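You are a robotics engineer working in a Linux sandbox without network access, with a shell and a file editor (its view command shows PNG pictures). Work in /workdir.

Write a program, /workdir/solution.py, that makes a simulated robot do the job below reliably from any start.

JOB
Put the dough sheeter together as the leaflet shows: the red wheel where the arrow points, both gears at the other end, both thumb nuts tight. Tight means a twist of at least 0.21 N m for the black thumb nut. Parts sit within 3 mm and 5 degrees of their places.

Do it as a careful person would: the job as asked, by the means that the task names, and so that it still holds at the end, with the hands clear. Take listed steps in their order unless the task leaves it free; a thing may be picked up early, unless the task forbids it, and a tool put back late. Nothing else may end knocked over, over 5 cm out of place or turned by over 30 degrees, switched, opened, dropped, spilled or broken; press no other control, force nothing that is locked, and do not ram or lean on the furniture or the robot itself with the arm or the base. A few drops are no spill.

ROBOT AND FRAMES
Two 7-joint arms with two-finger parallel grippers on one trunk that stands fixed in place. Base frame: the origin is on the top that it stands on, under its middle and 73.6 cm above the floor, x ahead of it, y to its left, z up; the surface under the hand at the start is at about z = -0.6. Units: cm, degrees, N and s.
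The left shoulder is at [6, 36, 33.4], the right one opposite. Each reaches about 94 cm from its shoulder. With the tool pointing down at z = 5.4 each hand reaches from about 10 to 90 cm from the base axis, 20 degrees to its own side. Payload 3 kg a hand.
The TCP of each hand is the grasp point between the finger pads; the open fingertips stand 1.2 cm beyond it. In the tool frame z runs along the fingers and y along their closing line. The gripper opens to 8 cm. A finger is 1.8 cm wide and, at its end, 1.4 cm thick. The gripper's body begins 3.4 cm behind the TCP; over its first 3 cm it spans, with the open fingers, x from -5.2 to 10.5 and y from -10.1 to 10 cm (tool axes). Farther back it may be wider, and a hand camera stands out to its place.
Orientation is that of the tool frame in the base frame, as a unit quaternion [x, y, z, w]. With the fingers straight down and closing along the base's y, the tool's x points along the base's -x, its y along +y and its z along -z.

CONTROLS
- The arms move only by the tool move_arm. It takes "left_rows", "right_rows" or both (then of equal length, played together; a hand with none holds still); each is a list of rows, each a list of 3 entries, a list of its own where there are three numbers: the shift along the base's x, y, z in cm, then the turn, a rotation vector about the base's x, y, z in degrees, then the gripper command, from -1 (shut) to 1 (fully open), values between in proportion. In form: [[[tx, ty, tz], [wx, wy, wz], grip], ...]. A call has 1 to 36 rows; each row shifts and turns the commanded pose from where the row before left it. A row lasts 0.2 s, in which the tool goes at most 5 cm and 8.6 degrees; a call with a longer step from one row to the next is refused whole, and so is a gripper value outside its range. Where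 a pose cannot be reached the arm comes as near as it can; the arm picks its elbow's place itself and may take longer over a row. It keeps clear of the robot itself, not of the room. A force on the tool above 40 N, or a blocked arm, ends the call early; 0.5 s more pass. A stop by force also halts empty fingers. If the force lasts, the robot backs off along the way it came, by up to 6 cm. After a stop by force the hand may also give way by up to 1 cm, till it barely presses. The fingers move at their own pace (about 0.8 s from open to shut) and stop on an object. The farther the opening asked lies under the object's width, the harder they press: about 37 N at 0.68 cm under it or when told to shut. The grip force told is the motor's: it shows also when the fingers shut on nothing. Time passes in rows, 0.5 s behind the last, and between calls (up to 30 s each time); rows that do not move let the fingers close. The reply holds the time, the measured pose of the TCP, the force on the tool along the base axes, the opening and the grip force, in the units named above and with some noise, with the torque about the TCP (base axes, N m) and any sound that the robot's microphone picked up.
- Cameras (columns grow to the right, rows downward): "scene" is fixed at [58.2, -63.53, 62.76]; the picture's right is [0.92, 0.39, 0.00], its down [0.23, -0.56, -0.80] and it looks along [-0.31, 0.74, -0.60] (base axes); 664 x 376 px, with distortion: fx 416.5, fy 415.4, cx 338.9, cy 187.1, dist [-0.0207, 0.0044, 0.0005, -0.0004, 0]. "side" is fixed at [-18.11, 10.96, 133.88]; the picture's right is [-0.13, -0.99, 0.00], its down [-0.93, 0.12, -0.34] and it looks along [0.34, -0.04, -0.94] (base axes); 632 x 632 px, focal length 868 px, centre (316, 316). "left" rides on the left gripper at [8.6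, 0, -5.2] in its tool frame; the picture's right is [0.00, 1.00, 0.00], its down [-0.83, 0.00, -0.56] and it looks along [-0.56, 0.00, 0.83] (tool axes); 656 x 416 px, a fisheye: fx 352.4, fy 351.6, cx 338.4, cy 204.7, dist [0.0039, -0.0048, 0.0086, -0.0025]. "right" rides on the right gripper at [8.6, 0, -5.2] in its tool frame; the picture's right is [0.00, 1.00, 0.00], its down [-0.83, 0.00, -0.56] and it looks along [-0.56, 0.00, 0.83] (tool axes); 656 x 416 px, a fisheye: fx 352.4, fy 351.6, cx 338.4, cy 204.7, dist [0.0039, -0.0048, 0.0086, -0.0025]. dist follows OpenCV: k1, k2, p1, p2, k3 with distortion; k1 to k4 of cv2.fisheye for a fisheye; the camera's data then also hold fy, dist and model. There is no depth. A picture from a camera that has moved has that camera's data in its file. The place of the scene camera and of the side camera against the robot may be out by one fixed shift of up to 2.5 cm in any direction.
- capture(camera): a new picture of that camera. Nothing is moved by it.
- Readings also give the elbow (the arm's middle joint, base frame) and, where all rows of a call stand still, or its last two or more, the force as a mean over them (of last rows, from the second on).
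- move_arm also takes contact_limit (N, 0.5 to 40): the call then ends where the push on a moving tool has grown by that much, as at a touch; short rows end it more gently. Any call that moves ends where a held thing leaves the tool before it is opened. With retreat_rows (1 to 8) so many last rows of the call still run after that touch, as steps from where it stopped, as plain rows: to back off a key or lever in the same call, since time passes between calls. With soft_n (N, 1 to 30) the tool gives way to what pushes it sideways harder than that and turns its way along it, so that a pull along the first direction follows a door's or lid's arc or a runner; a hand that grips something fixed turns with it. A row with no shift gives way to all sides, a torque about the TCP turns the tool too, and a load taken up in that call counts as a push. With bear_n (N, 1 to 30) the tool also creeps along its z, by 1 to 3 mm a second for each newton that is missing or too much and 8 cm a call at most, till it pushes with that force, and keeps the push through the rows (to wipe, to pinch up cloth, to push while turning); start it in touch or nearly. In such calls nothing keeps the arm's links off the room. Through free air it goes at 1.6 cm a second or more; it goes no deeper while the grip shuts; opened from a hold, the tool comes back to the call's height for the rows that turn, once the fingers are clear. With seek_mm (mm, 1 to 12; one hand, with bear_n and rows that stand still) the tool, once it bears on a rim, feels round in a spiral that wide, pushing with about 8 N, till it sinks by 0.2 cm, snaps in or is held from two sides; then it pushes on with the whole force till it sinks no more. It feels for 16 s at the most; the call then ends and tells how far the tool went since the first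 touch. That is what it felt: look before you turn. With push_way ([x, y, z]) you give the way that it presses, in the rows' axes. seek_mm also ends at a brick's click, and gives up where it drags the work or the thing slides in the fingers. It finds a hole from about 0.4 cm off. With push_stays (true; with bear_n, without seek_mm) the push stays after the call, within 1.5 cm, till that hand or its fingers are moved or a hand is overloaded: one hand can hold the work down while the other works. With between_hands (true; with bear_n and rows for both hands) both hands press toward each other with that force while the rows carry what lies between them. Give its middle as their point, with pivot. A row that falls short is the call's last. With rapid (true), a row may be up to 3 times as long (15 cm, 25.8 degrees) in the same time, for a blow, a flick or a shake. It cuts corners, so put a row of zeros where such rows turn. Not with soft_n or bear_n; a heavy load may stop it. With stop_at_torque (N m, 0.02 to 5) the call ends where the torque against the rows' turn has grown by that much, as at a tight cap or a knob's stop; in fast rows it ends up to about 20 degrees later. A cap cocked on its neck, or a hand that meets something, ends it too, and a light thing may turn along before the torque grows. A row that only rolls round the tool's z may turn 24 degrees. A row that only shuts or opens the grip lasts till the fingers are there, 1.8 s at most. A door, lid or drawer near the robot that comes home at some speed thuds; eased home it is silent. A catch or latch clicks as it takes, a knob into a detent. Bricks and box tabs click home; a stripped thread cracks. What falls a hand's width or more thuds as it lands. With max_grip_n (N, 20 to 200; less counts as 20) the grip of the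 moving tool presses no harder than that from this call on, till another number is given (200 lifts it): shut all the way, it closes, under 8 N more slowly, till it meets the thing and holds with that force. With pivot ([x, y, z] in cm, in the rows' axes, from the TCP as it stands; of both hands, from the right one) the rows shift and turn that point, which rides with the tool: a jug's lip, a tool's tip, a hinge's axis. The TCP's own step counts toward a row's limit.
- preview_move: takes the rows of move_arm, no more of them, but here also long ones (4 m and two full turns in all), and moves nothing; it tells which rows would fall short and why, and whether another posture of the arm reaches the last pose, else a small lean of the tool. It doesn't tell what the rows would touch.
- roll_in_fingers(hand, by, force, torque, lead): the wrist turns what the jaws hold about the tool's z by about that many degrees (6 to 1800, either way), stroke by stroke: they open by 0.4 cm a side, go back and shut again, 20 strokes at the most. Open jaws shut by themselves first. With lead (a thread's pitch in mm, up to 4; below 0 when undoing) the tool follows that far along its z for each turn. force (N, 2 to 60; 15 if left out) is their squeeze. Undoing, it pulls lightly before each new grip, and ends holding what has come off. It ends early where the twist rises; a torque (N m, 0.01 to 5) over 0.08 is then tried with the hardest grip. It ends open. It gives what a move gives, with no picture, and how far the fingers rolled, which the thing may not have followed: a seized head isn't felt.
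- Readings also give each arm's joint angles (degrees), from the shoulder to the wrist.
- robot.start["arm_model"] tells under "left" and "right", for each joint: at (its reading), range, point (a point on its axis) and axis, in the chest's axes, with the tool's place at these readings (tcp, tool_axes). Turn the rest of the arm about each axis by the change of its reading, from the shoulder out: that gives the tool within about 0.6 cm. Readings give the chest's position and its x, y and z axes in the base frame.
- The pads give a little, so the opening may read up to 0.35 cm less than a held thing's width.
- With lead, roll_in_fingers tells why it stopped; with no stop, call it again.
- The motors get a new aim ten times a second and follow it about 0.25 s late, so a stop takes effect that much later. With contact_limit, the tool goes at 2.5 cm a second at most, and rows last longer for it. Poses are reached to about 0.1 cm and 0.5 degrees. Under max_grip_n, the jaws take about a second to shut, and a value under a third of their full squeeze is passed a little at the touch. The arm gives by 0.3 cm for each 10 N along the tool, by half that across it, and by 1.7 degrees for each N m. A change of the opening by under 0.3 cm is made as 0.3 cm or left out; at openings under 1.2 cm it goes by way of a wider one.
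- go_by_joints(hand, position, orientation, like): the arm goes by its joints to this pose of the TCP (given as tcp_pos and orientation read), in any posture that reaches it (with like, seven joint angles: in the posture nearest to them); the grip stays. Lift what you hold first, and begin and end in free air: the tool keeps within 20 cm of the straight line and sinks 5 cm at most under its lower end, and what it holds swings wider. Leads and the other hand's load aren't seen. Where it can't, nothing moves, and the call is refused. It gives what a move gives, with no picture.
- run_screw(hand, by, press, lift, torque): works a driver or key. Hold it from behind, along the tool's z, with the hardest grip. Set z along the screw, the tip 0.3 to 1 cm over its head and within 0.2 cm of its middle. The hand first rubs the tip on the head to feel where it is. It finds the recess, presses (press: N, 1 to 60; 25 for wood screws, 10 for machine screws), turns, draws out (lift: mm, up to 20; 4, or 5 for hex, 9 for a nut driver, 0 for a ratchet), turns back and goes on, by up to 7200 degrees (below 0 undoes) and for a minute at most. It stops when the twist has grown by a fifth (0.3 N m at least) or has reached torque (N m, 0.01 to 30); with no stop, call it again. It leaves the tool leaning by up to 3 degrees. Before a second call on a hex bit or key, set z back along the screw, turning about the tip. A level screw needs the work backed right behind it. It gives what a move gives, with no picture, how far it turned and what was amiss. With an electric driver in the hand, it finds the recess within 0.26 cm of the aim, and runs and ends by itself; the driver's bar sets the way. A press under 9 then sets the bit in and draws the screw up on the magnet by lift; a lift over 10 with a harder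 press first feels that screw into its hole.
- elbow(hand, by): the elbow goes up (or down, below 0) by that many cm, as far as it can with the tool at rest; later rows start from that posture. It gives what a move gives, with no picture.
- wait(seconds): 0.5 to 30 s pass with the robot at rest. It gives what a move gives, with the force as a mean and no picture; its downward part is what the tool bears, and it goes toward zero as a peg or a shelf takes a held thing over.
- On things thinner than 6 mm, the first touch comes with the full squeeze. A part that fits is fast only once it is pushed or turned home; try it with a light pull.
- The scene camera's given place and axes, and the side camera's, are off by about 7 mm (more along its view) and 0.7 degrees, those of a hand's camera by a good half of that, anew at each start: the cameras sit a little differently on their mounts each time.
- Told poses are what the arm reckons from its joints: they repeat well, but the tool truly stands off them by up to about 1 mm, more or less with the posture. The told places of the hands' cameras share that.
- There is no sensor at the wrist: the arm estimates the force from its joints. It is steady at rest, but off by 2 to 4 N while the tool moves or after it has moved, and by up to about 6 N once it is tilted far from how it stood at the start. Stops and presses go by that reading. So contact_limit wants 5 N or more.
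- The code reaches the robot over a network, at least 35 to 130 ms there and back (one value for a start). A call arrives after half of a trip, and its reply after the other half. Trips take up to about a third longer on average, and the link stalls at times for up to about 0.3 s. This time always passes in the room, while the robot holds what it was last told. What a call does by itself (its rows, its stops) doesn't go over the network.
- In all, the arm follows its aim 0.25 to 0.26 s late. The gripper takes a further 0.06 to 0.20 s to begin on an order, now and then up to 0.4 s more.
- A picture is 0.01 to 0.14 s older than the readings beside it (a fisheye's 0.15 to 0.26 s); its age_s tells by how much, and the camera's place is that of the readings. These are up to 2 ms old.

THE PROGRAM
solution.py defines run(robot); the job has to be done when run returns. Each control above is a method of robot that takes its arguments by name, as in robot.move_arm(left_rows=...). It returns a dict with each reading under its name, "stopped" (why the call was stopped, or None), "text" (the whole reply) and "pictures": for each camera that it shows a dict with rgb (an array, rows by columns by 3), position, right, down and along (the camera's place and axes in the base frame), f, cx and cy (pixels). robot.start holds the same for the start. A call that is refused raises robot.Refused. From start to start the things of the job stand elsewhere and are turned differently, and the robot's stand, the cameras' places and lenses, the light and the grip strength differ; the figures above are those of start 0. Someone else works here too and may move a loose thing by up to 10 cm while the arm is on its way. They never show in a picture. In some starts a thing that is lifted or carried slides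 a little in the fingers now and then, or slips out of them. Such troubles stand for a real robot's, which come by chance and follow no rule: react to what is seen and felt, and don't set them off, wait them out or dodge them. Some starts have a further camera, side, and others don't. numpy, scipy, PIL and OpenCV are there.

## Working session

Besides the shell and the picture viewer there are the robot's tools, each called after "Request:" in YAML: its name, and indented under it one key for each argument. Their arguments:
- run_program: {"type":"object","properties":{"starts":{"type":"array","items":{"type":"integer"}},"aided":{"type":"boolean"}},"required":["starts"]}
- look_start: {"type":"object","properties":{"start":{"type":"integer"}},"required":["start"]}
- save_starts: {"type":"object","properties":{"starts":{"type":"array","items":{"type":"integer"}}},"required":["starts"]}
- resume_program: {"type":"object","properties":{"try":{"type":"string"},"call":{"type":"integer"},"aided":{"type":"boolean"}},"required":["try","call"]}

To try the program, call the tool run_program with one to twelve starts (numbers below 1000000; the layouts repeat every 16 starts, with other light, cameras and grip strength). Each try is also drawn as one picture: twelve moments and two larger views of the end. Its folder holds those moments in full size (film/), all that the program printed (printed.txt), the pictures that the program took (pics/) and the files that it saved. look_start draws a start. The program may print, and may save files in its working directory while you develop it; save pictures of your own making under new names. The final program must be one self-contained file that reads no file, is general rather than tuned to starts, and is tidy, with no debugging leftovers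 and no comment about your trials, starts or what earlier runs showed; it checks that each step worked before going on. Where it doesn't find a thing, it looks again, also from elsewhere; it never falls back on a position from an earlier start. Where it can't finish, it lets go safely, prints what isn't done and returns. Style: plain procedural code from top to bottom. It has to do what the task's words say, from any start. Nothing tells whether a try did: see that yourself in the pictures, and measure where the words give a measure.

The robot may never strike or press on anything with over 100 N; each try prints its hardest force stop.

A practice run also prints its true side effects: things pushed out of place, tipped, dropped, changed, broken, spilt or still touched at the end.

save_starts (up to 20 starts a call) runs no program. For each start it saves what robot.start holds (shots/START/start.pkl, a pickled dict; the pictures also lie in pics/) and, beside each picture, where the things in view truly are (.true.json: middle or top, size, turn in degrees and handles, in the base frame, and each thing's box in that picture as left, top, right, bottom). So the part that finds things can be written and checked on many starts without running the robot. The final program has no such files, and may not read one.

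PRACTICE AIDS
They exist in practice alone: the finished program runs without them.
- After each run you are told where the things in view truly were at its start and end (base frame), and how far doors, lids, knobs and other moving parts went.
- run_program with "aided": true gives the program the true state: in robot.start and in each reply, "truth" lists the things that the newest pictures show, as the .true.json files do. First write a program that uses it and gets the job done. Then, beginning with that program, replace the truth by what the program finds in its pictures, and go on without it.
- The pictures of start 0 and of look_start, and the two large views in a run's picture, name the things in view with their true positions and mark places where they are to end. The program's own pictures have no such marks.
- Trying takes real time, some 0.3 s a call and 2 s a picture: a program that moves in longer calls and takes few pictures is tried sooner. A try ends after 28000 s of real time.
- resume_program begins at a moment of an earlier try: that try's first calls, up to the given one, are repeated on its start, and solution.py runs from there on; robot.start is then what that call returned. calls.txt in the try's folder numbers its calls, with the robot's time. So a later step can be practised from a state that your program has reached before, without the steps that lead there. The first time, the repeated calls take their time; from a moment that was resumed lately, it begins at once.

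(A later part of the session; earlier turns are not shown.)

```bash
cd /workdir && cat src/i_a_grips.py
```

```text
# ---------------------------------------------------------------- planning grips

# The leaflet's steps: what is fitted, its name, and its place in the frame.
STEPS = ([('wheel roller', 'wheel roller', (0, 0, SLOT_FLOOR + 1.02))]
         + [('block', 'lower block', (a * UPRIGHT_X, 0, SLOT_FLOOR + 3.16)) for a in SIGNS]
         + [('plain roller', 'plain roller', (0, 0, SLOT_FLOOR + 5.3))]
         + [('block', 'upper block', (a * UPRIGHT_X, 0, SLOT_FLOOR + 7.44)) for a in SIGNS]
         + [('bridge', 'bridge', (0, 0, UPRIGHT_TOP))]
         + [('nut', 'thumb nut', (a * UPRIGHT_X, a * STUD_Y, UPRIGHT_TOP + BRIDGE_THICKNESS + 0.75)) for a in SIGNS]
         + [('plate', 'feed plate', (0, a * PIN_Y, PIN_POST_TOP)) for a in SIGNS])
HALF_TURNS = [np.eye(3), turn(Z, 180)]
ROLLS = [turn(X, roll) for roll in range(-45, 46, 15)]
SYMMETRIES = {'wheel roller': ROLLS, 'plain roller': ROLLS, 'bridge': HALF_TURNS, 'plate': HALF_TURNS,
              'block': HALF_TURNS + [turn(X, 180), turn(Y, 180)], 'nut': spun([np.eye(3)], range(0, 360, 20))}
# The faces that a part can be set down on, from the right one to the worst.
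FACES = {'block': [[np.eye(3), turn(X, 180)], [turn(axis, 90 * a) for axis in (X, Y) for a in SIGNS]],
         'nut': [[np.eye(3)], [turn(Y, 90 * a) for a in SIGNS], [turn(Y, 180)]],
         'plate': [[np.eye(3)], [turn(Y, 90 * a) for a in SIGNS], [turn(Y, 180)]]}
LEAST_GAP, STEEPEST = 0.2, 56


def loosened(width, slack=0.7):
    """The opening at which the fingers are clear of a width."""
    return np.clip(np.add(width, slack), 1.3, 8)


def grip_family(scale, width, closings, spots, offsets, pitches, exact=True):
    """Grips that put a spot of the part at an offset from the TCP; spots and offsets end with a cost."""
    return [{'tool': pose(np.multiply(spot[:3], scale), closing @ turn(Y, pitch)) @ pose((-aside, 0, -depth)),
             'width': width * scale, 'cost': spot[3] + cost, 'exact': exact}
            for closing in closings for spot in spots for aside, depth, cost in offsets for pitch in pitches]


def make_grips(job, kind):
    """The ways to hold a part. With an exact grip it can go to its place; the others only serve to lay it elsewhere."""
    scale = job['frame']['scale']
    across, along = [half @ DOWN for half in HALF_TURNS], [turn(Z, 90 * a) @ DOWN for a in SIGNS]
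    middle, pitches, around = [(0, 0, 0, 0)], range(-40, 41, 10), range(-180, 180, 10)
    if 'roller' in kind:
        balance = 0.5 if kind == 'wheel roller' else -0.3
        grips = grip_family(scale, 4.0, across, [(x, 0, 0, 1.5 * abs(x - balance)) for x in np.arange(-4.5, 4.6, 0.75)],
                            [(0, 0, 0)], range(-50, 51, 5))
        if kind == 'wheel roller':
            grips += grip_family(scale, 1.23, along, [(9.28, 0, 2.4, 25)], [(0, 0, 0)], pitches, False)
    elif kind == 'bridge':
        offsets = [(0, 0.55, 0), (0, 0.9, 1)]
        grips = grip_family(scale, 1.38, across[:1], [(x, 0, 1.75, 1.5 * abs(x)) for x in np.arange(-2.7, 2.8, 0.9)], offsets, pitches)
        grips += grip_family(scale, 6.72, along[:1], [(0, 0, 1.75, 5)], offsets, pitches, False)
        grips += grip_family(scale, 5.88, across[:1], [(x, 0, 0.4, 4 + abs(x)) for x in (-7, -5, 5, 7)], [(0, 1, 0)], pitches, False)
    elif kind == 'plate':
        grips = grip_family(scale, 0.49, along, [(5.415, y, 1.6, abs(y)) for y in (-1.8, -0.9, 0, 0.9, 1.8)],
                            [(0, 0.55, 0), (0, 0.9, 1.5)], pitches)
        grips += grip_family(scale, 5.66, across, [(0, 0, 0.3, 2), (5.3, 0, 1.2, 3)], [(0, 0.5, 0), (0, 1.1, 1)], around, False)
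    elif kind == 'nut':
        grips = grip_family(scale, 2.86, across[:1], [(0, 0, 0.2, 0)], [(0, 0.65, 0), (0, 0.95, 2)], [0])
        grips += grip_family(scale, 2.86, across[:1], [(0, 0, 0.1, 0)], [(0, 0.3, 0), (0, 0.65, 0.5), (0, 1, 2)], around, False)
    else:
        offsets = [(aside, depth, 3 * abs(aside) + cost) for aside in (-0.45, 0, 0.45)
                   for depth, cost in ((0.55, 0), (0.85, 0.3), (1.15, 1.5))]
        grips = grip_family(scale, 2.26, along[:1], middle, offsets, range(-90, 90, 10))
        offsets = [(0, depth, 2 * depth) for depth in (0.55, 1.0, 1.4)]
        grips += grip_family(scale, 2.8, across[:1], middle, offsets, range(-90, 90, 10), False)
        grips += grip_family(scale, 2.2, [turn(X, 90) @ DOWN], middle, offsets, range(-90, 90, 10), False)
    gaps = hand_room(job, model_points(MODELS[kind]) * scale, [grip['tool'] for grip in grips],
                     [grip['width'] + 0.5 for grip in grips])
    return [grip for grip, gap in zip(grips, gaps) if gap > 0.12]


def points_near(scene, place, radius=24):
    return scene['points'][scene['tree'].query_ball_point(place, radius)]


def tool_gaps(job, points, tools, openings):
    """The least gaps between the hand at these poses and the points, the table or the walls."""
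    tools = np.asarray(tools)
    tips = np.array([(0.9 * a, b, 1.2) for a, b in CORNERS]) * np.ones((len(tools), 1, 1))
    tips[..., 1] *= np.reshape(openings, (-1, 1)) / 2 + 1.42
    walls = [wall_room(job, corners @ tools[:, :3, :3].transpose(0, 2, 1) + tools[:, None, :3, 3]).min(1)
             for corners in (job['hand points'], tips)]
    return np.min([hand_room(job, points, tools, openings), walls[0] - 0.3, walls[1] + 0.1], 0)


def shaft_gaps(job, points, tools, openings, back=0.0, least=LEAST_GAP):
    """The same for the whole way in: straight down, and then by so much along the fingers."""
    tools, gaps = np.asarray(tools), np.ones(len(tools))
    openings = np.broadcast_to(openings, len(tools))
    for along, up in [(along, 0) for along in np.arange(0, back + 0.1, 0.8)] + [(back, up) for up in (1, 2, 3.5, 5.5, 8, 11)]:
        left = gaps >= least
        if left.any():
            moved = tools[left]
            moved[:, :3, 3] += up * Z - along * moved[:, :3, 2]
            gaps[left] = np.minimum(gaps[left], tool_gaps(job, points, moved, openings[left]))
    return gaps


def tilt_cost(tool):
    return (slant(-tool[:3, 2]) / 14) ** 2


def strain(scene, tool):
    """What a leaning tool and a wrist near its end cost."""
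    return tilt_cost(tool) + 0.4 * max(0, abs(bearing_and_roll(scene['arm'], tool)[1] + 45) - 140)


def ways_in(job, scene, thing, goal, seats, width):
    """For each seat in the hand, the ways for a part to its place: cost, tool pose, and how far short the hand stops."""
    points, ways = points_near(scene, goal[:3, 3]), [[] for _ in seats]
    trials = [(index, goal @ pose(axes=symmetry) @ inverse(seat))
              for index, seat in enumerate(seats) for symmetry in SYMMETRIES[thing['kind']]]
    trials = [(index, tool) for index, tool in trials
              if slant(-tool[:3, 2]) < 45 and not ('roller' in thing['kind'] and abs(tool[2, 1]) > 0.14)]
    slot = UPRIGHT_TOP * thing['scale'] + table_height(job) - goal[2, 3]
    for short in np.arange(0, slot - 0.7, 0.3) if thing['kind'] == 'block' else [0]:
        if trials:
            gaps = shaft_gaps(job, points, [shifted(tool, Z * short) for _, tool in trials], loosened(width))
            for (index, tool), gap in zip(trials, gaps):
                if gap >= LEAST_GAP:
                    ways[index].append((strain(scene, tool) + short + 1.2 / gap, tool, short))
            trials = [trial for trial, gap in zip(trials, gaps) if gap < (0.5 if short == 0 else LEAST_GAP)]
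    return [sorted(found, key=lambda way: way[0]) for found in ways]


def grudge(job, tool):
    """What it costs to come back to a grip that has been tried."""
    return sum(cost for old, cost in job['tried'] if distance(tool, old) < 1.5 and angle_between(tool, old) < 25)


def ways_to_take(job, scene, thing, grips):
    """Grips for which the hand has room where the part lies, the best first."""
    points = np.concatenate([points_near(scene, thing['pose'][:3, 3]), thing_points(thing)])
    trials = [(grip, thing['pose'] @ pose(axes=symmetry) @ grip['tool'])
              for grip in grips for symmetry in SYMMETRIES[thing['kind']]]
    trials = sorted([(grip['cost'] + strain(scene, tool) + grudge(job, tool), grip, tool)
                     for grip, tool in trials if slant(-tool[:3, 2]) < STEEPEST], key=lambda trial: trial[0])
    for first in range(0, len(trials), 100):
        costs, grips, tools = zip(*trials[first:first + 100])
        options = [(slack, back, loosened([grip['width'] for grip in grips], slack))
                   for slack in (0.7, 1.2, 2.0) for back in (0, 2.4)]
        gaps = np.array([shaft_gaps(job, points, tools, openings, back) for _, back, openings in options])
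        extra = np.where(gaps >= LEAST_GAP, 1.2 / np.maximum(gaps, 0.1), np.inf) + [[1 / slack + back / 2] for slack, back, _ in options]
        for index in np.argsort(costs + extra.min(0))[:np.isfinite(extra.min(0)).sum()]:
            _, back, openings = options[extra[:, index].argmin()]
            yield {'cost': costs[index] + extra[:, index].min(), 'grip': grips[index], 'tool': tools[index],
                   'opening': openings[index], 'back': back}


def pinches(thing, tools, openings):
    """How deep a small part lies between the pads at these poses, and how wide it is there."""
    x, y, z = (tools[:, :3, :3].transpose(0, 2, 1) @ (thinned(thing_points(thing), 0.25).T - tools[:, :3, 3:])).transpose(1, 0, 2)
    depth = np.minimum(1.2 - z, 1.2 - np.abs(x)) * (np.abs(y) < openings[:, None] / 2)
    bite = np.zeros(len(tools))
    for level in np.arange(0.1, 1.01, 0.1):
        inside = depth > level
        width = np.where(inside, y, -9).max(1) - np.where(inside, y, 9).min(1)
        bite += 0.1 * ramp(width / np.ptp(model_points(thing['model']), axis=0)[:2].max() / thing['scale'], 0.45, 0.62)
    return bite


def leaning_tools(values):
    """Tool poses from rows that begin with a bearing, a pitch and a roll; their places are still to be filled in."""
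    tools = np.tile(np.eye(4), (len(values), 1, 1))
    tools[:, :3, :3] = Rotation.from_euler('ZYX', values[:, :3], degrees=True).as_matrix() @ DOWN
    return tools


def best_values(job, judge, low, high):
    """Searches from all bearings for the rows of values that a judge rates highest."""
    chance, low, high = job['chance'], np.r_[-720, low], np.r_[720, high]
    values = chance.uniform(low, high, (24, 100, len(low)))
    values[..., 0] = 15 * (np.arange(24)[:, None] + chance.random((24, 100)))
    values = np.concatenate([rows[np.argsort(-judge(rows)[0])[:2]] for rows in values])
    for kept in np.geomspace(48, 8, 26).astype(int):
        shape = (len(values), 420 // len(values))
        steps = chance.normal(0, np.r_[100, (high - low)[1:]], (*shape, len(low))) * 10 ** chance.uniform(-2, -0.9, (*shape, 1))
        trials = np.clip(values[:, None] + steps * (np.arange(shape[1]) > 0)[:, None], low, high)
        worth = judge(trials.reshape(-1, len(low)))[0].reshape(shape)
        values = trials[np.arange(shape[0]), worth.argmax(1)][np.argsort(-worth.max(1))[:kept]]
    return values


def cramped_ways(job, scene, thing):
    """Searches all leanings of the hand for some pinch of a small part where no regular grip has room."""
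    middle = thing['pose'][:3, 3]
    points = np.concatenate([thinned(points_near(scene, middle, 20), 0.3), thinned(thing_points(thing), 0.2)])

    def judge(values):
        tools = leaning_tools(values)
        tools[:, :3, 3] = middle - (tools[:, :3, :3] @ values[:, 3:6, None])[..., 0]
        bite, gaps = pinches(thing, tools, values[:, 6]), shaft_gaps(job, points, tools, values[:, 6], least=0.1)
        worth = (np.minimum(gaps, 0.45) + 0.3 * np.minimum(gaps, 0.7) + np.minimum(bite, 0.55) + 0.3 * bite - 0.04 * np.abs(values[:, 4])
                 - (values[:, 1] / 140) ** 2 - (values[:, 2] / 60) ** 2 - [grudge(job, tool) / 40 for tool in tools])
        return worth, tools, bite, gaps

    found = best_values(job, judge, (-50, -25, -0.8, -2.5, 0.3, 3), (50, 25, 0.8, 2.5, 2.2, 8))
    for values, worth, tool, bite, gap in zip(found, *judge(found)):
        debug('cramped', round(worth, 2), round(bite, 2), round(gap, 2), values.round(1))
        if bite > 0.35 and gap > max(0.12, 0.5 - 0.05 * thing['tries']):
            yield {'cost': -worth, 'tool': tool, 'opening': values[6], 'back': 0, 'aside': values[4], 'grip': {
                'tool': inverse(thing['pose']) @ tool @ pose(values[4] * Y), 'width': 2.6 * thing['scale'], 'exact': False}}


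def free_height(job, scene, tool, cover, least):
    """How far over a pose the hand, with what it holds, is in free air."""
    for height in np.arange(least, 24, 1.5):
        if scene['tree'].query(apply(shifted(tool, Z * height), cover), distance_upper_bound=3)[0].min() > 2.2:
            break
    return height


def posture_over(job, hand, scene, tool, height, back=0.0):
    """A posture over a tool pose from which the arm can go straight down to it, or None."""
    above = shifted(tool, Z * height - back * tool[:3, 2])
    for joints, _ in clear_postures(job, hand, [above], scene, 1.0, with_hand=False):
        way = follow(job['arms'][hand], joints, between(above, shifted(tool, -Z * 0.3)))
        if way is not None and arm_room(job, hand, way, scene, with_hand=False).min() > 0.6:
            return joints
    return None


def stretch(job, hand, places):
    """How far places are from an arm's handiest distance."""
    return np.abs(np.linalg.norm(places[..., :2] - job['arms'][hand]['point'][0, :2], axis=-1) - 48)


def hands_for(job, place):
    return sorted(HANDS, key=lambda hand: stretch(job, hand, place) - 4 * (hand == job['busy']))


def planning_scene(job, hand, without):
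    """The surroundings as they will be once the other arm has made way."""
    other, arm = OTHER[hand], job['arms'][OTHER[hand]]
    at = tool_at(arm, PARKED)
    parked = {other + '_joint angles': PARKED, other + '_tcp_pos': at[:3, 3],
              other + '_orientation': Rotation.from_matrix(at[:3, :3]).as_quat()}
    return surroundings({**job, 'reply': {**job['reply'], **parked}}, hand, without)


def plan_take(job, hand, scene, thing, ways, can_finish):
    """The first of the ways to take a part that the arm reaches and can go on from."""
    tried = []
    for way in ways:
        if any(angle_between(way['tool'], old) < 13 and distance(way['tool'], old) < 2 for old in tried):
            continue
        cover = np.concatenate([scene['cover'], thinned(thing_points(thing, inverse(way['grip']['tool'])), 1)])
        height = free_height(job, scene, way['tool'], cover, 7.5)
        joints = posture_over(job, hand, scene, way['tool'], height, way['back'])
        if joints is None:
            tried.append(way['tool'])
        elif can_finish(way['grip']):
            return {**way, 'hand': hand, 'joints': joints, 'height': height}
    return None


def plan_fitting(job, thing, goal, without=()):
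    """A way to take a part so that it can go straight to its place, or None."""
    grips = [grip for grip in job['grips'][thing['kind']] if grip['exact']]
    plans = []
    for hand in hands_for(job, thing['pose'][:3, 3]):
        scene = planning_scene(job, hand, [thing, *without])
        ways = ways_in(job, scene, thing, goal, [inverse(grip['tool']) for grip in grips], grips[0]['width'])
        usable = [{**grip, 'cost': grip['cost'] + found[0][0], 'ways': found} for grip, found in zip(grips, ways) if found]
        plan = plan_take(job, hand, scene, thing, ways_to_take(job, scene, thing, usable), lambda grip: any(
            posture_over(job, hand, scene, tool, 11) is not None for _, tool, _ in grip['ways'][:4]))
        if plan:
            plans.append(plan)
            if plan['cost'] < 11:
                break
    return min(plans, key=lambda plan: plan['cost'], default=None)


def lying_rank(thing):
    """How many quarter turns a part is from lying on its right face."""
    levels = FACES.get(thing['kind'], [[np.eye(3)]])
    return int(np.argmax([max(face[2] @ thing['pose'][2, :3] for face in faces) for faces in levels]))


def ways_to_rest(job, thing, seat, width):
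    """How a part that sits so in the hand can be laid on the open table: cost, rank of the face, and the part's pose."""
    faces = [[turn(Y, -5) @ roll for roll in ROLLS]] if thing['kind'] == 'wheel roller' else [ROLLS]
    ways = []
    for rank, level in enumerate(FACES.get(thing['kind'], faces if 'roller' in thing['kind'] else [[np.eye(3)]])):
        for face in level:
            for ease in (0, -7, 7, -14, 14) if thing['kind'] in ('block', 'nut') else (0,):
                at = pose(axes=face @ turn(seat[1, :3], ease))
                at[:3, 3] = 35, 0, table_height(job) - thing_points(thing, at)[:, 2].min()
                tool = at @ inverse(seat)
                if slant(-tool[:3, 2]) < STEEPEST and tool_gaps(job, np.zeros((0, 3)), [tool], width + 1)[0] > 0.1:
                    ways.append((40 * rank + abs(ease) + tilt_cost(tool) / 2, rank, at))
                    break
    return sorted(ways, key=lambda way: way[0])


def plan_laying_down(job, hand, scene, thing, seat, width):
    """A free spot to lay a part on: the part's pose, the tool's, and the posture over it; or None."""
    heights = scene['points'][:, 2] - table_height(job)
    low, tall = (cKDTree(scene['points'][(heights > least) & (heights < 22), :2], balanced_tree=False) for least in (-1, 3.5))
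    spots = GRID[::8, ::8][(on_table(job, 8) & (GRID[..., 0] > 10))[::8, ::8]]
    room = low.query(spots)[0]
    cost = (np.maximum(0, 13 - tall.query(spots)[0]) + np.maximum(0, 6 - room) + 0.04 * np.linalg.norm(spots - thing['pose'][:2, 3], axis=1)
            + 0.4 * np.maximum(0, stretch(job, hand, spots) - 11) + 100 * (room < 3))
    tried = 0
    for _, _, lying in ways_to_rest(job, thing, seat, width)[:2]:
        for spot in spots[np.argsort(cost)[:150]]:
            points = points_near(scene, (*spot, 0), 32)
            for yaw in range(0, 360, 30):
                at = pose((*spot, lying[2, 3]), turn(Z, yaw) @ lying[:3, :3])
                tool = at @ inverse(seat)
                if low.query(thinned(thing_points(thing, at), 1)[:, :2])[0].min() > 1.5 and shaft_gaps(job, points, [tool], width + 1, least=0.1)[0] > 0.1:
                    joints, tried = posture_over(job, hand, scene, tool, 8), tried + 1
                    if joints is not None:
                        return {'at': at, 'tool': tool, 'joints': joints, 'height': 8}
                    if tried > 80:
                        return None
    return None


def plan_shifting(job, thing, without=()):
    """A way to take a part so that it can be laid down elsewhere, on a better face if need be; or None."""
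    grips = []
    for grip in job['grips'][thing['kind']]:
        ways = ways_to_rest(job, thing, inverse(grip['tool']), grip['width'])
        if ways and ways[0][1] <= lying_rank(thing):
            grips.append({**grip, 'cost': grip['cost'] + ways[0][0]})
    scenes = {hand: planning_scene(job, hand, [thing, *without]) for hand in hands_for(job, thing['pose'][:3, 3])}
    for cramped in (False, True) if size_of(thing) < 3 else (False,):
        pinched = list(cramped_ways(job, scenes['left'], thing)) if cramped else None
        for hand, scene in scenes.items():
            plan = plan_take(job, hand, scene, thing, pinched if cramped else ways_to_take(job, scene, thing, grips),
                             lambda grip: plan_laying_down(job, hand, scene, thing, inverse(grip['tool']), grip['width']))
            if plan:
                return plan
    return None


def plan_dragging(job, thing):
    """A way to set a fingertip on a part deep in the frame and draw it towards the gap between the pin posts, or None."""
    frame, top = job['frame'], np.r_[thing['pose'][:2, 3], thing_points(thing)[:, 2].max()]
    x, y, _ = apply(inverse(frame['pose']), top)
    if abs(x) > UPRIGHT_X or abs(y) > 4.5 or size_of(thing) > 3:
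        return None
    way = frame['pose'][:3, :2] @ (-x, (np.copysign(5.5, y) if abs(x) < 1.3 else np.clip(y, -2.4, 2.4)) - y)
    scenes = {hand: planning_scene(job, hand, [thing]) for hand in hands_for(job, top)}
    points = thinned(points_near(scenes['left'], top), 0.3)

    def judge(values):
        tools = leaning_tools(values)
        tips = np.array([(0.8 * a, 5.3 * b, 1.2) for a, b in CORNERS]) @ tools[:, :3, :3].transpose(0, 2, 1)
        tools[:, :3, 3] = top + values[:, 3:4] * unit(way) - tips[np.arange(len(tips)), tips[..., 2].argmin(1)]
        gaps = shaft_gaps(job, points, tools, 8, least=0.1)
        for part in (0.5, 1):
            moved = tools.copy()
            moved[:, :3, 3] += part * values[:, 4:5] * way
            gaps = np.minimum(gaps, np.maximum(0.1, tool_gaps(job, points, moved, 8)))
        worth = (np.minimum(gaps, 0.5) + 0.2 * gaps + 0.35 * values[:, 4] * (gaps > 0.1) - 0.1 * values[:, 3] - (values[:, 1] / 100) ** 2
                 - 0.03 * np.maximum(0, 5 - np.abs(values[:, 2])) - [grudge(job, tool) / 40 for tool in tools])
        return worth, tools, gaps

    found = best_values(job, judge, (-40, -22, -0.4, 0.3), (40, 22, 0.3, 1))
    for values, _, tool, gap in zip(found, *judge(found)):
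        debug('dragging', round(gap, 2), values.round(1), way)
        if min(gap, shaft_gaps(job, points, [shifted(tool, values[4] * way)], 8)[0]) < 0.25:
            continue
        for hand, scene in scenes.items():
            height = free_height(job, scene, tool, scene['cover'], 7.5)
            joints = posture_over(job, hand, scene, tool, height)
            if joints is not None:
                return {'hand': hand, 'joints': joints, 'height': height, 'tool': tool, 'drag': values[4] * way}
    return None


def neighbours(job, thing, reach):
    """The other loose parts that come so near to a part, the nearest first."""
    tree = cKDTree(thing_points(thing))
    gaps = [(tree.query(thinned(thing_points(other), 0.5))[0].min(), other) for other in loose_parts(job) if other is not thing]
    return [other for gap, other in sorted(gaps, key=lambda pair: pair[0]) if gap < reach]


def burdens(job, thing):
    """The parts that would be caught if a part were lifted."""
    swept = np.concatenate([thinned(thing_points(thing), 0.4) + Z * height for height in np.arange(0.4, 5, 0.4)])
    return [other for other in neighbours(job, thing, 2) if other['pose'][2, 3] > thing_points(thing)[:, 2].min() + 0.3
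            and inside_distance(other['model']['solids'], apply(inverse(other['pose']), swept) / other['scale']).min() < -0.15]


def blockers(job, thing):
    """The parts that leave the hand no room at a part."""
    near = neighbours(job, thing, 8)
    for other in near:
        if plan_shifting(job, thing, [other]):
            yield other
    if len(near) > 1 and plan_shifting(job, thing, near):
        yield from near


def crowds_the_frame(job, thing):
    """Whether a part lies on the frame's base, or where the fitted rollers would be in the way of the hand."""
    frame = job['frame']
    outside = (np.abs(apply(inverse(frame['pose']), thing_points(thing))[:, :2]) - np.multiply((10, 8.5), frame['scale'])).max(1).min()
    if outside > 8 or thing['kind'] == 'wheel roller':
        return False
    fitted = np.concatenate([thing_points(make_thing(kind, goal_of(job, place), frame['scale']))
                             for kind, _, place in STEPS if 'roller' in kind and kind != thing['kind']])
    if outside < -0.3 or cKDTree(fitted[:, :2]).query(thing_points(thing)[:, :2])[0].min() < 1:
        return True
    points = np.r_[fitted, thing_points(frame)]
    scene = {'points': points, 'tree': cKDTree(points), 'arm': job['arms']['left']}
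    return not any(slant(-way['tool'][:3, 2]) < 35 for way in ways_to_take(job, scene, thing, job['grips'][thing['kind']]))
```

```bash
cd /workdir && cat src/j_work.py src/k_run.py
```

```text
# ---------------------------------------------------------------- taking and laying down

TOUCH = 7


def creep(job, hand, target, limit=TOUCH):
    """Goes to a pose, the last of the way slowly, and stops at a touch; tells whether it got there."""
    way = target[:3, 3] - job['aim'][hand][:3, 3]
    if np.linalg.norm(way) > 3.5 and not glide(job, hand, shifted(target, -2 * unit(way)), step=0.5, contact_limit=limit):
        return False
    return glide(job, hand, target, step=0.2, contact_limit=limit)


def rise(job, hand, height):
    return glide(job, hand, shifted(job['aim'][hand], Z * height), step=1.0)


def still_there(job, hand, thing):
    """Corrects a part's pose by a picture from where the hand is; tells whether the part shows there."""
    view = take_view(job, hand)
    at, share = fit_thing(job, [view], thing, thing['pose'], (0.3, 0.3, 0.01, 0.1, 0.1, 2), (9, 6, 4, 2))
    match = colour_match(job, [view], thing, at)
    debug('still there', view['name'], round(share, 2), match and round(match, 2), at[:3, 3] - thing['pose'][:3, 3], round(angle_between(at, thing['pose']), 1))
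    if match is None:
        return True
    if share < 0.25 or match < 0.25 or distance(at, thing['pose']) > 0.7:
        return False
    thing['pose'] = at
    return True


def find_seat(job, view, spread):
    """Corrects how the held part sits in the hand, and searches wider if it has slid."""
    held = job['held']
    thing, pads = held['thing'], view['tool'] @ pose((0, 0, 0.4))
    start = view['tool'] @ held['seat']
    at, share = fit_thing(job, [view], thing, start, spread, (10, 6, 4, 3, 2), pads)
    if share < 0.8 * held['share']:
        debug('seat doubtful', round(share, 2))
        for pitch in (0, -4, 4, -9, 9, -16, 16, -25, 25):
            for slide in ((0, 0), (0, 0.4), (0.4, 0), (-0.4, 0), (0, 0.9)):
                guess = pads @ nudge(np.array([slide[0], 0, slide[1], 0, pitch, 0.0])) @ inverse(pads) @ start
                trial = fit_thing(job, [view], thing, guess, (0.3, 0.1, 0.3, 1, 5, 1), (16, 10, 6, 4, 3, 2), pads)
                at, share = max((at, share), (trial[0], trial[1] - 0.04), key=lambda fit: fit[1])
            if share > 0.85 * held['share']:
                break
    debug('seat', view['name'], round(share, 2), (inverse(pads) @ at @ inverse(start) @ pads)[:3, 3], rotation_vector((inverse(pads) @ at @ inverse(start) @ pads)[:3, :3]))
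    if share > 0.25:
        held['seat'], held['share'], thing['pose'] = inverse(view['tool']) @ at, share, at


def take(job, thing, plan):
    """Picks a part up; tells whether the hand now holds it in free air."""
    hand, grip = plan['hand'], inverse(thing['pose']) @ plan['tool']
    take_turn(job, hand)
    job['busy'], back = hand, pose((0, 0, -plan['back']))
    job['tried'].append((plan['tool'], 4))
    if not travel(job, hand, plan['joints'], surroundings(job, hand)):
        job['tried'].append((plan['tool'], 16))
        return False
    set_opening(job, hand, plan['opening'])
    if not still_there(job, hand, thing):
        return False
    there = creep(job, hand, shifted(thing['pose'] @ grip @ back, 3 * Z)) and still_there(job, hand, thing)
    lying = thing['pose']
    for station in [shifted(lying @ grip @ back, 3 * Z), lying @ grip @ back] + [lying @ grip] * (plan['back'] > 0):
        there = there and creep(job, hand, station)
    off = inverse(tool_now(job, hand)) @ lying @ grip
    debug('take', hand, there, off[:3, 3])
    if there:
        set_opening(job, hand, 0)
        debug('closed', opening_now(job, hand), round(plan['grip']['width'], 2), job['reply'][hand + '_wrist_force'], job['reply'][hand + '_grasp_force'])
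        if abs(opening_now(job, hand) - plan['grip']['width']) < (0.3 if plan['grip']['exact'] else 0.9):
            seat = nudge(np.r_[off[:3, 3] * (1, 0, 1) - Y * plan.get('aside', 0), rotation_vector(off[:3, :3]) * Y]) @ inverse(grip)
            job['held'] = {'hand': hand, 'thing': thing, 'seat': seat, 'opening': opening_now(job, hand), 'share': 0.45,
                           'origin': {**plan, 'at': lying, 'tool': lying @ grip}}
            if creep(job, hand, shifted(job['aim'][hand], Z), 30) and rise(job, hand, plan['height'] - 1):
                debug('lifted', opening_now(job, hand), job['reply'][hand + '_wrist_force'], job['reply'][hand + '_moment'])
                find_seat(job, take_view(job, hand), (0.05, 0.1, 0.05, 0.5, 1, 0.5) if plan['grip']['exact'] else (0.3, 0.3, 0.3, 8, 8, 8))
                return True
            creep(job, hand, lying @ grip, 15)
            job['held'], thing['pose'] = None, lying
        set_opening(job, hand, plan['opening'])
    job['tried'].append((plan['tool'], 16))
    glide(job, hand, job['aim'][hand] @ back)
    rise(job, hand, max(1, plan['tool'][2, 3] + plan['height'] - job['aim'][hand][2, 3]))
    return False


def drag(job, thing, plan):
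    """Presses a fingertip lightly on a part and draws the part along."""
    hand, grip = plan['hand'], inverse(thing['pose']) @ plan['tool']
    take_turn(job, hand)
    job['tried'].append((plan['tool'], 6))
    if not travel(job, hand, plan['joints'], surroundings(job, hand)):
        return
    set_opening(job, hand, 8)
    if creep(job, hand, shifted(plan['tool'], 3 * Z)) and still_there(job, hand, thing):
        tool = thing['pose'] @ grip
        creep(job, hand, shifted(tool, -0.5 * Z))
        debug('drag touch', tool_now(job, hand)[:3, 3] - tool[:3, 3], job['reply'][hand + '_wrist_force'], take_view(job, hand)['name'])
        if job['aim'][hand][2, 3] < tool[2, 3] + 0.4:
            glide(job, hand, shifted(job['aim'][hand], -0.2 * Z), step=0.1)
            debug('drag pressed', tool_now(job, hand)[:3, 3] - tool[:3, 3], job['reply'][hand + '_wrist_force'])
            glide(job, hand, shifted(job['aim'][hand], plan['drag']), step=0.2, contact_limit=14)
            debug('dragged', tool_now(job, hand)[:3, 3] - tool[:3, 3], job['reply'][hand + '_wrist_force'], take_view(job, hand)['name'])
            thing['pose'] = shifted(thing['pose'], (tool_now(job, hand)[:3, 3] - tool[:3, 3]) * (1, 1, 0))
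    rise(job, hand, plan['tool'][2, 3] + plan['height'] - job['aim'][hand][2, 3])


def let_go(job, height):
    held, job['held'] = job['held'], None
    set_opening(job, held['hand'], loosened(held['opening']))
    rise(job, held['hand'], height)


def lay_down(job):
    """Lays the held part on a free spot of the table, or else back where it was."""
    held = job['held']
    hand, thing = held['hand'], held['thing']
    scene = surroundings(job, hand)
    for plan in (plan_laying_down(job, hand, scene, thing, held['seat'], held['opening']), held['origin']):
        if plan and travel(job, hand, plan['joints'], scene):
            for limit in (8, 12):
                if job['aim'][hand][2, 3] > plan['tool'][2, 3] + 0.25:
                    creep(job, hand, shifted(plan['tool'], -0.3 * Z), limit)
            debug('laid', plan['at'][:3, 3], tool_now(job, hand)[:3, 3] - plan['tool'][:3, 3])
            let_go(job, plan['height'])
            thing['pose'] = plan['at']
            return
    raise RuntimeError('there is no place to lay the ' + thing['kind'] + ' down')


# ---------------------------------------------------------------- fitting

# How far over its place a part first meets the frame; rollers and blocks meet the top of the slots.
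ENTRIES = {'bridge': STUD_TOP - UPRIGHT_TOP, 'nut': STUD_TOP - UPRIGHT_TOP - BRIDGE_THICKNESS, 'plate': PIN_TOP - PIN_POST_TOP}


def sight_in(job, local):
    """From a picture of the held part over the frame, the tool's pose that puts the part at a pose in the frame."""
    view, frame = take_view(job, job['held']['hand']), job['frame']
    find_seat(job, view, (0.03, 0.05, 0.03, 0.3, 0.5, 0.3))
    about = frame['pose'] @ pose(local[:3, 3])
    at, share = fit_thing(job, [view], frame, frame['pose'], (0.2, 0.2, 0.03, 0.05, 0.05, 0.5), (6, 4, 3, 2), about)
    debug('frame', view['name'], round(share, 2), (inverse(about) @ at @ pose(local[:3, 3]))[:3, 3], rotation_vector((inverse(about) @ at)[:3, :3]))
    return (at if share > 0.25 else frame['pose']) @ local @ inverse(job['held']['seat'])


def steady(job, hand, target):
    """Brings the tool to a pose, making up for the sag of the arm and the stick of its joints."""
    creep(job, hand, target, 10)
    for _ in range(3):
        now = tool_now(job, hand)
        off = np.r_[target[:3, 3] - now[:3, 3], rotation_vector(target[:3, :3] @ now[:3, :3].T)]
        if job['reply']['stopped'] or np.linalg.norm(off * (1, 1, 0.3, 0.05, 0.05, 0.15)) < 0.045:
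            break
        aim = job['aim'][hand]
        glide(job, hand, pose(aim[:3, 3] + 0.6 * off[:3], nudge(0.6 * off)[:3, :3] @ aim[:3, :3]))


def push_home(job, tool, short):
    """Lowers the held part till the tool is nearly at a pose, a little aside if it catches; tells whether it went in."""
    hand = job['held']['hand']
    start = job['aim'][hand]
    depth = tool_now(job, hand)[2, 3] - tool[2, 3] - (short or -0.2)
    for aside in [(0, 0), (0, 0.12), (0, -0.12), (0.12, 0), (-0.12, 0)]:
        over = shifted(start, job['frame']['pose'][:3, :2] @ aside)
        glide(job, hand, over, step=0.5)
        glide(job, hand, shifted(over, -Z * depth), step=0.2, contact_limit=12)
        debug('push', aside, tool_now(job, hand)[:3, 3] - tool[:3, 3], job['reply'][hand + '_wrist_force'], job['reply'][hand + '_moment'], take_view(job, hand)['name'])
        if tool_now(job, hand)[2, 3] - tool[2, 3] < short + 0.25:
            return True
        glide(job, hand, over, step=0.5)
    return False


def put_in(job, goal):
    """Takes the held part to its place and lets it go there; tells whether it went in."""
    held = job['held']
    hand, thing = held['hand'], held['thing']
    scene = surroundings(job, hand)
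    for _, tool, short in ways_in(job, scene, thing, goal, [held['seat']], held['opening'])[0][:6]:
        height = free_height(job, scene, tool, scene['cover'], 3)
        joints = posture_over(job, hand, scene, tool, height)
        if joints is not None and travel(job, hand, joints, scene):
            break
    else:
        return False
    local = inverse(job['frame']['pose']) @ tool @ held['seat']
    entry = ENTRIES.get(thing['kind'], UPRIGHT_TOP + 1.1 - local[2, 3] / thing['scale']) * thing['scale']
    debug('put in', thing['kind'], 'height', height, 'entry', round(entry, 2), 'short', short, 'tilt', round(slant(-tool[:3, 2])), joints)
    for _ in range(2):
        creep(job, hand, shifted(sight_in(job, local), Z * (entry + 0.5)), 10)
        tool = sight_in(job, local)
        steady(job, hand, shifted(tool, Z * (entry + 0.5)))
        if start_thread(job, goal, entry) if thing['kind'] == 'nut' else push_home(job, tool, short):
            break
        rise(job, hand, tool[2, 3] + height - job['aim'][hand][2, 3])
    else:
        return False
    if thing['kind'] == 'nut':
        run_down(job, goal)
        rise(job, hand, height + 2)
    else:
        let_go(job, height - short)
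    thing['pose'] = job['frame']['pose'] @ local
    return True


# ---------------------------------------------------------------- the thumb nuts

PITCH_MM, TIGHT, SNUG = 1.25, 0.21, 0.36


def wrist_roll(job, hand):
    """How far the wrist is turned clockwise from the middle of its range."""
    arm = job['arms'][hand]
    return (joints_now(job, hand)[6] - arm['range'][6].mean()) * np.sign(arm['axis'][6] @ arm['tool'][:3, 2])


def bear_down(job, degrees, **options):
    """Pushes the held nut down lightly while turning it clockwise about its own axis."""
    held = job['held']
    hand, count = held['hand'], max(2, int(np.ceil(abs(degrees) / 8)))
    rows = [[[0, 0, 0], [0, 0, -degrees / count], -1]] * count
    if degrees:
        options['pivot'] = (held['thing']['pose'][:3, 3] - tool_now(job, hand)[:3, 3]).tolist()
    take_reply(job, hand, job['robot'].move_arm(**{hand + '_rows': rows}, bear_n=6, **options))
    debug('bear', round(degrees), held['thing']['pose'][:3, 3], job['reply'][hand + '_wrist_force'], job['reply'][hand + '_moment'], job['reply']['stopped'])


def start_thread(job, goal, entry):
    """Sets the held nut on its stud and gives it a first turn; tells whether it has sunk on to the thread."""
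    hand, thing = job['held']['hand'], job['held']['thing']
    glide(job, hand, shifted(job['aim'][hand], -1.2 * Z), step=0.1, contact_limit=6)
    debug('touch', thing['pose'][:3, 3] - goal[:3, 3])
    for seeking in (False, True):
        if seeking:
            bear_down(job, 0, seek_mm=3)
        if wrist_roll(job, hand) > -80:
            bear_down(job, -95 - wrist_roll(job, hand))
        bear_down(job, 200)
        if thing['pose'][2, 3] < goal[2, 3] + entry - 0.3:
            return True
    return False


def tighten(job, hand):
    """Twists the nut between the fingers a little at a time; gives the twist that it bore."""
    opening, roll, twists = opening_now(job, hand), wrist_roll(job, hand), []
    glide(job, hand, job['aim'][hand] @ pose(axes=turn(Z, np.clip(roll, -120, 80) - roll - 4)))
    glide(job, hand, job['aim'][hand] @ pose(axes=turn(Z, 4)), job['aim'][hand] @ pose(axes=turn(Z, 6)))
    idle = job['reply'][hand + '_moment'][2]
    set_opening(job, hand, 0)
    while len(twists) < 24 and sum(twist > SNUG for twist in twists) < 3:
        glide(job, hand, job['aim'][hand] @ pose(axes=turn(Z, 2)))
        twists.append(job['reply'][hand + '_moment'][2] - idle)
    debug('twists', idle, np.array(twists))
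    set_opening(job, hand, opening)
    return sorted(twists)[-3]


def ease_arm(job, hand, place):
    """The elbow wanders while the wrist makes its strokes; if it has gone far, takes a new posture over the nut."""
    scene, joints = surroundings(job, hand), joints_now(job, hand)
    if abs(joints[2]) > 45 or arm_room(job, hand, joints[None], scene, with_hand=False)[0] < 3:
        rise(job, hand, place[2] + 5 - job['aim'][hand][2, 3])
        targets = [pose(place + 5 * Z, axes) for axes in spun([DOWN], range(0, 360, 45))]
        any(travel(job, hand, joints, scene) for joints, _ in clear_postures(job, hand, targets, scene, 1.0))


def run_down(job, goal):
    """Screws the nut that the hand has started down on to the bridge, and tightens it."""
    held, job['held'] = job['held'], None
    hand, thing = held['hand'], held['thing']
    over = thing['pose'][2, 3] - goal[2, 3]
    for _ in range(9):
        set_opening(job, hand, held['opening'] + 1)
        place = goal[:3, 3] + Z * (max(over, 0) + 1.0)
        ease_arm(job, hand, place)
        steady(job, hand, pose(place, turn(Z, heading(-job['aim'][hand][:3, 0])) @ DOWN))
        take_reply(job, hand, job['robot'].roll_in_fingers(hand=hand, by=720, force=15, torque=SNUG, lead=PITCH_MM))
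        job['grip'][hand] = opening_now(job, hand) / 4 - 1
        over = max(0, over - job['reply']['fingers rolled'] / 360 * PITCH_MM / 10)
        stopped, view = job['reply']['stopped'], take_view(job, hand)
        at, share = fit_thing(job, [view], thing, shifted(goal, Z * over), (0.05, 0.05, 0.3, 0.3, 0.3, 0.01), (12, 8, 5, 3, 2))
        debug('rolled', job['reply']['fingers rolled'], stopped, view['name'], round(over, 2), round(share, 2), at[:3, 3] - goal[:3, 3], joints_now(job, hand))
        if share > 0.3:
            over = at[2, 3] - goal[2, 3]
        if over < (0.25 if stopped else 0.02) and tighten(job, hand) > TIGHT + 0.06:
            return
    rise(job, hand, 6)
    raise RuntimeError('a thumb nut does not come tight')


# ---------------------------------------------------------------- the steps

def goal_of(job, place):
    return job['frame']['pose'] @ pose(np.multiply(place, job['frame']['scale']))


def is_fitted(job, kind, place):
    return any(thing['placed'] and thing['kind'] == kind and distance(thing['pose'], goal_of(job, place)) < 1
               for thing in job['things'])


def find_dropped(job, goal):
    """After a slip: frees the hand and looks where the part has come to lie."""
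    held, job['held'] = job['held'], None
    hand, thing = held['hand'], held['thing']
    print('The', thing['kind'], 'slipped out of the fingers; looking for it.')
    set_opening(job, hand, loosened(held['opening']))
    rise(job, hand, max(2, 24 + table_height(job) - job['aim'][hand][2, 3]))
    if goal is not None and np.linalg.norm(thing['pose'][:2, 3] - goal[:2, 3]) < 1 and thing['kind'] != 'nut':
        thing['pose'] = min((goal @ pose(axes=symmetry) for symmetry in SYMMETRIES[thing['kind']]),
                            key=lambda at: angle_between(at, thing['pose']))
        if seated(job, hand, thing):
            return
    find_again(job, thing)


def handle(job, thing, goal=None):
    """One attempt to fit a part; with no goal, or no grip that serves, to lay it on a better spot."""
    thing['tries'] += 1
    if not inspect(job, thing):
        return find_again(job, thing)
    for neighbour in burdens(job, thing):
        if neighbour['tries'] <= thing['tries']:
            return handle(job, neighbour)
    plan = (goal is not None and plan_fitting(job, thing, goal)) or plan_shifting(job, thing)
    if not plan:
        plan = plan_dragging(job, thing)
        if plan:
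            return drag(job, thing, plan)
        for neighbour in blockers(job, thing):
            if neighbour['tries'] <= thing['tries']:
                return handle(job, neighbour)
        return debug('no plan', thing['kind'])
    debug('plan', thing['kind'], plan['hand'], 'exact' if 'ways' in plan['grip'] else 'shift', round(plan['cost'], 1), 'tilt', round(slant(-plan['tool'][:3, 2])), plan['grip']['tool'][:3, 3], round(plan['opening'], 1), plan['height'], plan['back'])
    try:
        if take(job, thing, plan):
            if 'ways' in plan['grip'] and put_in(job, goal):
                seated(job, plan['hand'], thing)
            else:
                lay_down(job)
    except InterruptedError:
        find_dropped(job, goal)


def fit_part(job, kind, name, place):
    """One step of the leaflet."""
    goal = goal_of(job, place)
    for _ in range(14):
        if is_fitted(job, kind, place):
            return
        checkpoint(job)
        if not loose_parts(job, kind):
            look_for(job, kind)
        if not loose_parts(job, kind):
            raise RuntimeError('the ' + name + ' was not found')
        thing = min(loose_parts(job, kind), key=lambda part: 15 * part['tries'] + 40 * len(burdens(job, part))
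                    + distance(part['pose'], goal))
        handle(job, thing, goal)
    if not is_fitted(job, kind, place):
        raise RuntimeError('the ' + name + ' could not be fitted')


def clear_the_frame(job):
    """Moves the parts away that lie on the frame's base or that the rollers would lock in."""
    for _ in range(24):
        checkpoint(job)
        crowding = [thing for thing in loose_parts(job) if crowds_the_frame(job, thing) and thing['tries'] < 9]
        debug('crowding', [(thing['kind'], thing['pose'][:3, 3]) for thing in crowding])
        if not crowding:
            return
        handle(job, min(crowding, key=lambda thing: thing['tries']))


# ---------------------------------------------------------------- the job

def begin(robot):
    """All that the program keeps track of. Till the room is seen, its bounds are drawn close."""
    job = {'robot': robot, 'reply': robot.start, 'things': [], 'held': None, 'chance': np.random.default_rng(0),
           'arms': {hand: make_arm(robot.start, hand) for hand in HANDS}, 'grip': dict.fromkeys(HANDS, 1.0),
           'hand points': group_points(HAND_BODY, 2.2), 'robot points': group_points(ROBOT_FIXED + KEEP_CLEAR, 1.0),
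           'body gauge': make_gauge(HAND_BODY, (-6.3, 0, -20.1), (12.1, 11.6, -2.2)),
           'finger gauge': make_gauge([(pose(), finger_solids(0)[3:])], (-2.2, -1.2, -4.5), (2.3, 3.8, 2.4)),
           'bounds': np.array([[0, 0, -1, -28], [1, 0, 0, 66], [0, 1, 0, 52], [0, -1, 0, 52.0]]),
           'views': [], 'white': {}, 'wood': {}, 'tried': [], 'vain': [], 'busy': None}
    job['aim'] = {hand: tool_now(job, hand) for hand in HANDS}
    job['told mounts'] = {hand: inverse(job['aim'][hand]) @ make_view(robot.start['pictures'][hand], hand, pose(), 8)['tool']
                          for hand in HANDS}
    job['mounts'] = dict(job['told mounts'])
    return job


def learn_the_room(job):
    """Finds the frame, the walls and the leaflet, and how the cameras sit on the hands."""
    for spread in (0, 4, 4):
        job['views'] += survey(job, spread)
        for hand in HANDS:
            set_white(job, hand)
        if find_frame(job):
            break
        job['things'] = []
    else:
        raise RuntimeError('the frame was not found')
    wood = from_above(job, job['views'], ['wood'], table_height(job), job['things'])['wood']
    find_walls(job, wood)
    find_leaflet(job, wood)
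    job['leaflet'] = job['things'][-1]
    job['frame views'] = [view for hand in HANDS for view in look_round(job, hand, job['frame'], 4, 27)]
    calibrate(job, job['frame views'] + best_views(job, job['views'], job['frame'], 4), (8, 5, 4, 3, 2, 2))
    debug('near', job['frame']['pose'][:3, 3], heading(job['frame']['pose'][:3, 0]), job['frame']['scale'], [(inverse(job['told mounts'][h]) @ job['mounts'][h])[:3, 3] for h in HANDS])
    job['views'] += job['frame views']
    job['grips'] = {kind: make_grips(job, kind) for kind in KINDS}


def take_stock(job):
    """Finds all the parts, and goes nearer to those that are in doubt."""
    for kind in KINDS:
        add_parts(job, job['views'], kind, search_region(job))
    find_stands(job)
    for kind in list(KINDS) * 2:
        for thing in loose_parts(job, kind):
            if thing['worth'] < 0.8 * KINDS[kind]['sure'] and not inspect(job, thing):
                forget(job, thing)
        if missing(job, kind):
            look_for(job, kind)


def follow_the_arrow(job):
    """Turns the frame's x to where the arrow points."""
    views = job['frame views']
    for hand in HANDS * 2:
        if abs(read_arrow(job, views)) > 2.5:
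            break
        views += look_round(job, hand, job['frame'], 3, 23)
    if read_arrow(job, views) < 0:
        job['frame']['pose'] = job['frame']['pose'] @ pose(axes=turn(Z, 180))


def look_over(job):
    """A last look at the whole machine; a part that has left its place counts as loose again."""
    views = [view for hand in HANDS for view in look_round(job, hand, job['frame'], 3, 27)]
    for thing in job['things']:
        if thing['placed']:
            at, share = fit_thing(job, views, thing, thing['pose'], (0.15, 0.15, 0.4, 2, 2, 2))
            debug('last look', thing['kind'], round(share, 2), at[:3, 3] - thing['pose'][:3, 3], colour_match(job, views, thing, at))
            if share < 0.38 or distance(at, thing['pose']) > 0.3:
                seated(job, hands_for(job, at[:3, 3])[0], thing)


def withdraw(job):
    """Lays down what is still held, and takes both hands clear."""
    try:
        if job['held']:
            lay_down(job)
    except (RuntimeError, InterruptedError):
        hand = job['held']['hand']
        job['held'], opening = None, job['held']['opening']
        creep(job, hand, shifted(job['aim'][hand], Z * (table_height(job) + 1.5 - job['aim'][hand][2, 3])), 10)
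        set_opening(job, hand, loosened(opening))
        rise(job, hand, 10)
    for hand in HANDS:
        park(job, hand)


def run(robot):
    job = begin(robot)
    try:
        learn_the_room(job)
        take_stock(job)
        follow_the_arrow(job)
        clear_the_frame(job)
        for step in STEPS:
            fit_part(job, *step)
        look_over(job)
        for step in STEPS[-2:]:
            fit_part(job, *step)
    except (RuntimeError, robot.Refused) as trouble:
        print('Stopped: %s.' % trouble)
    withdraw(job)
    undone = [name for kind, name, place in STEPS if not is_fitted(job, kind, place)]
    print('Not done: %s.' % ', '.join(undone) if undone else 'The dough sheeter is put together.')
```

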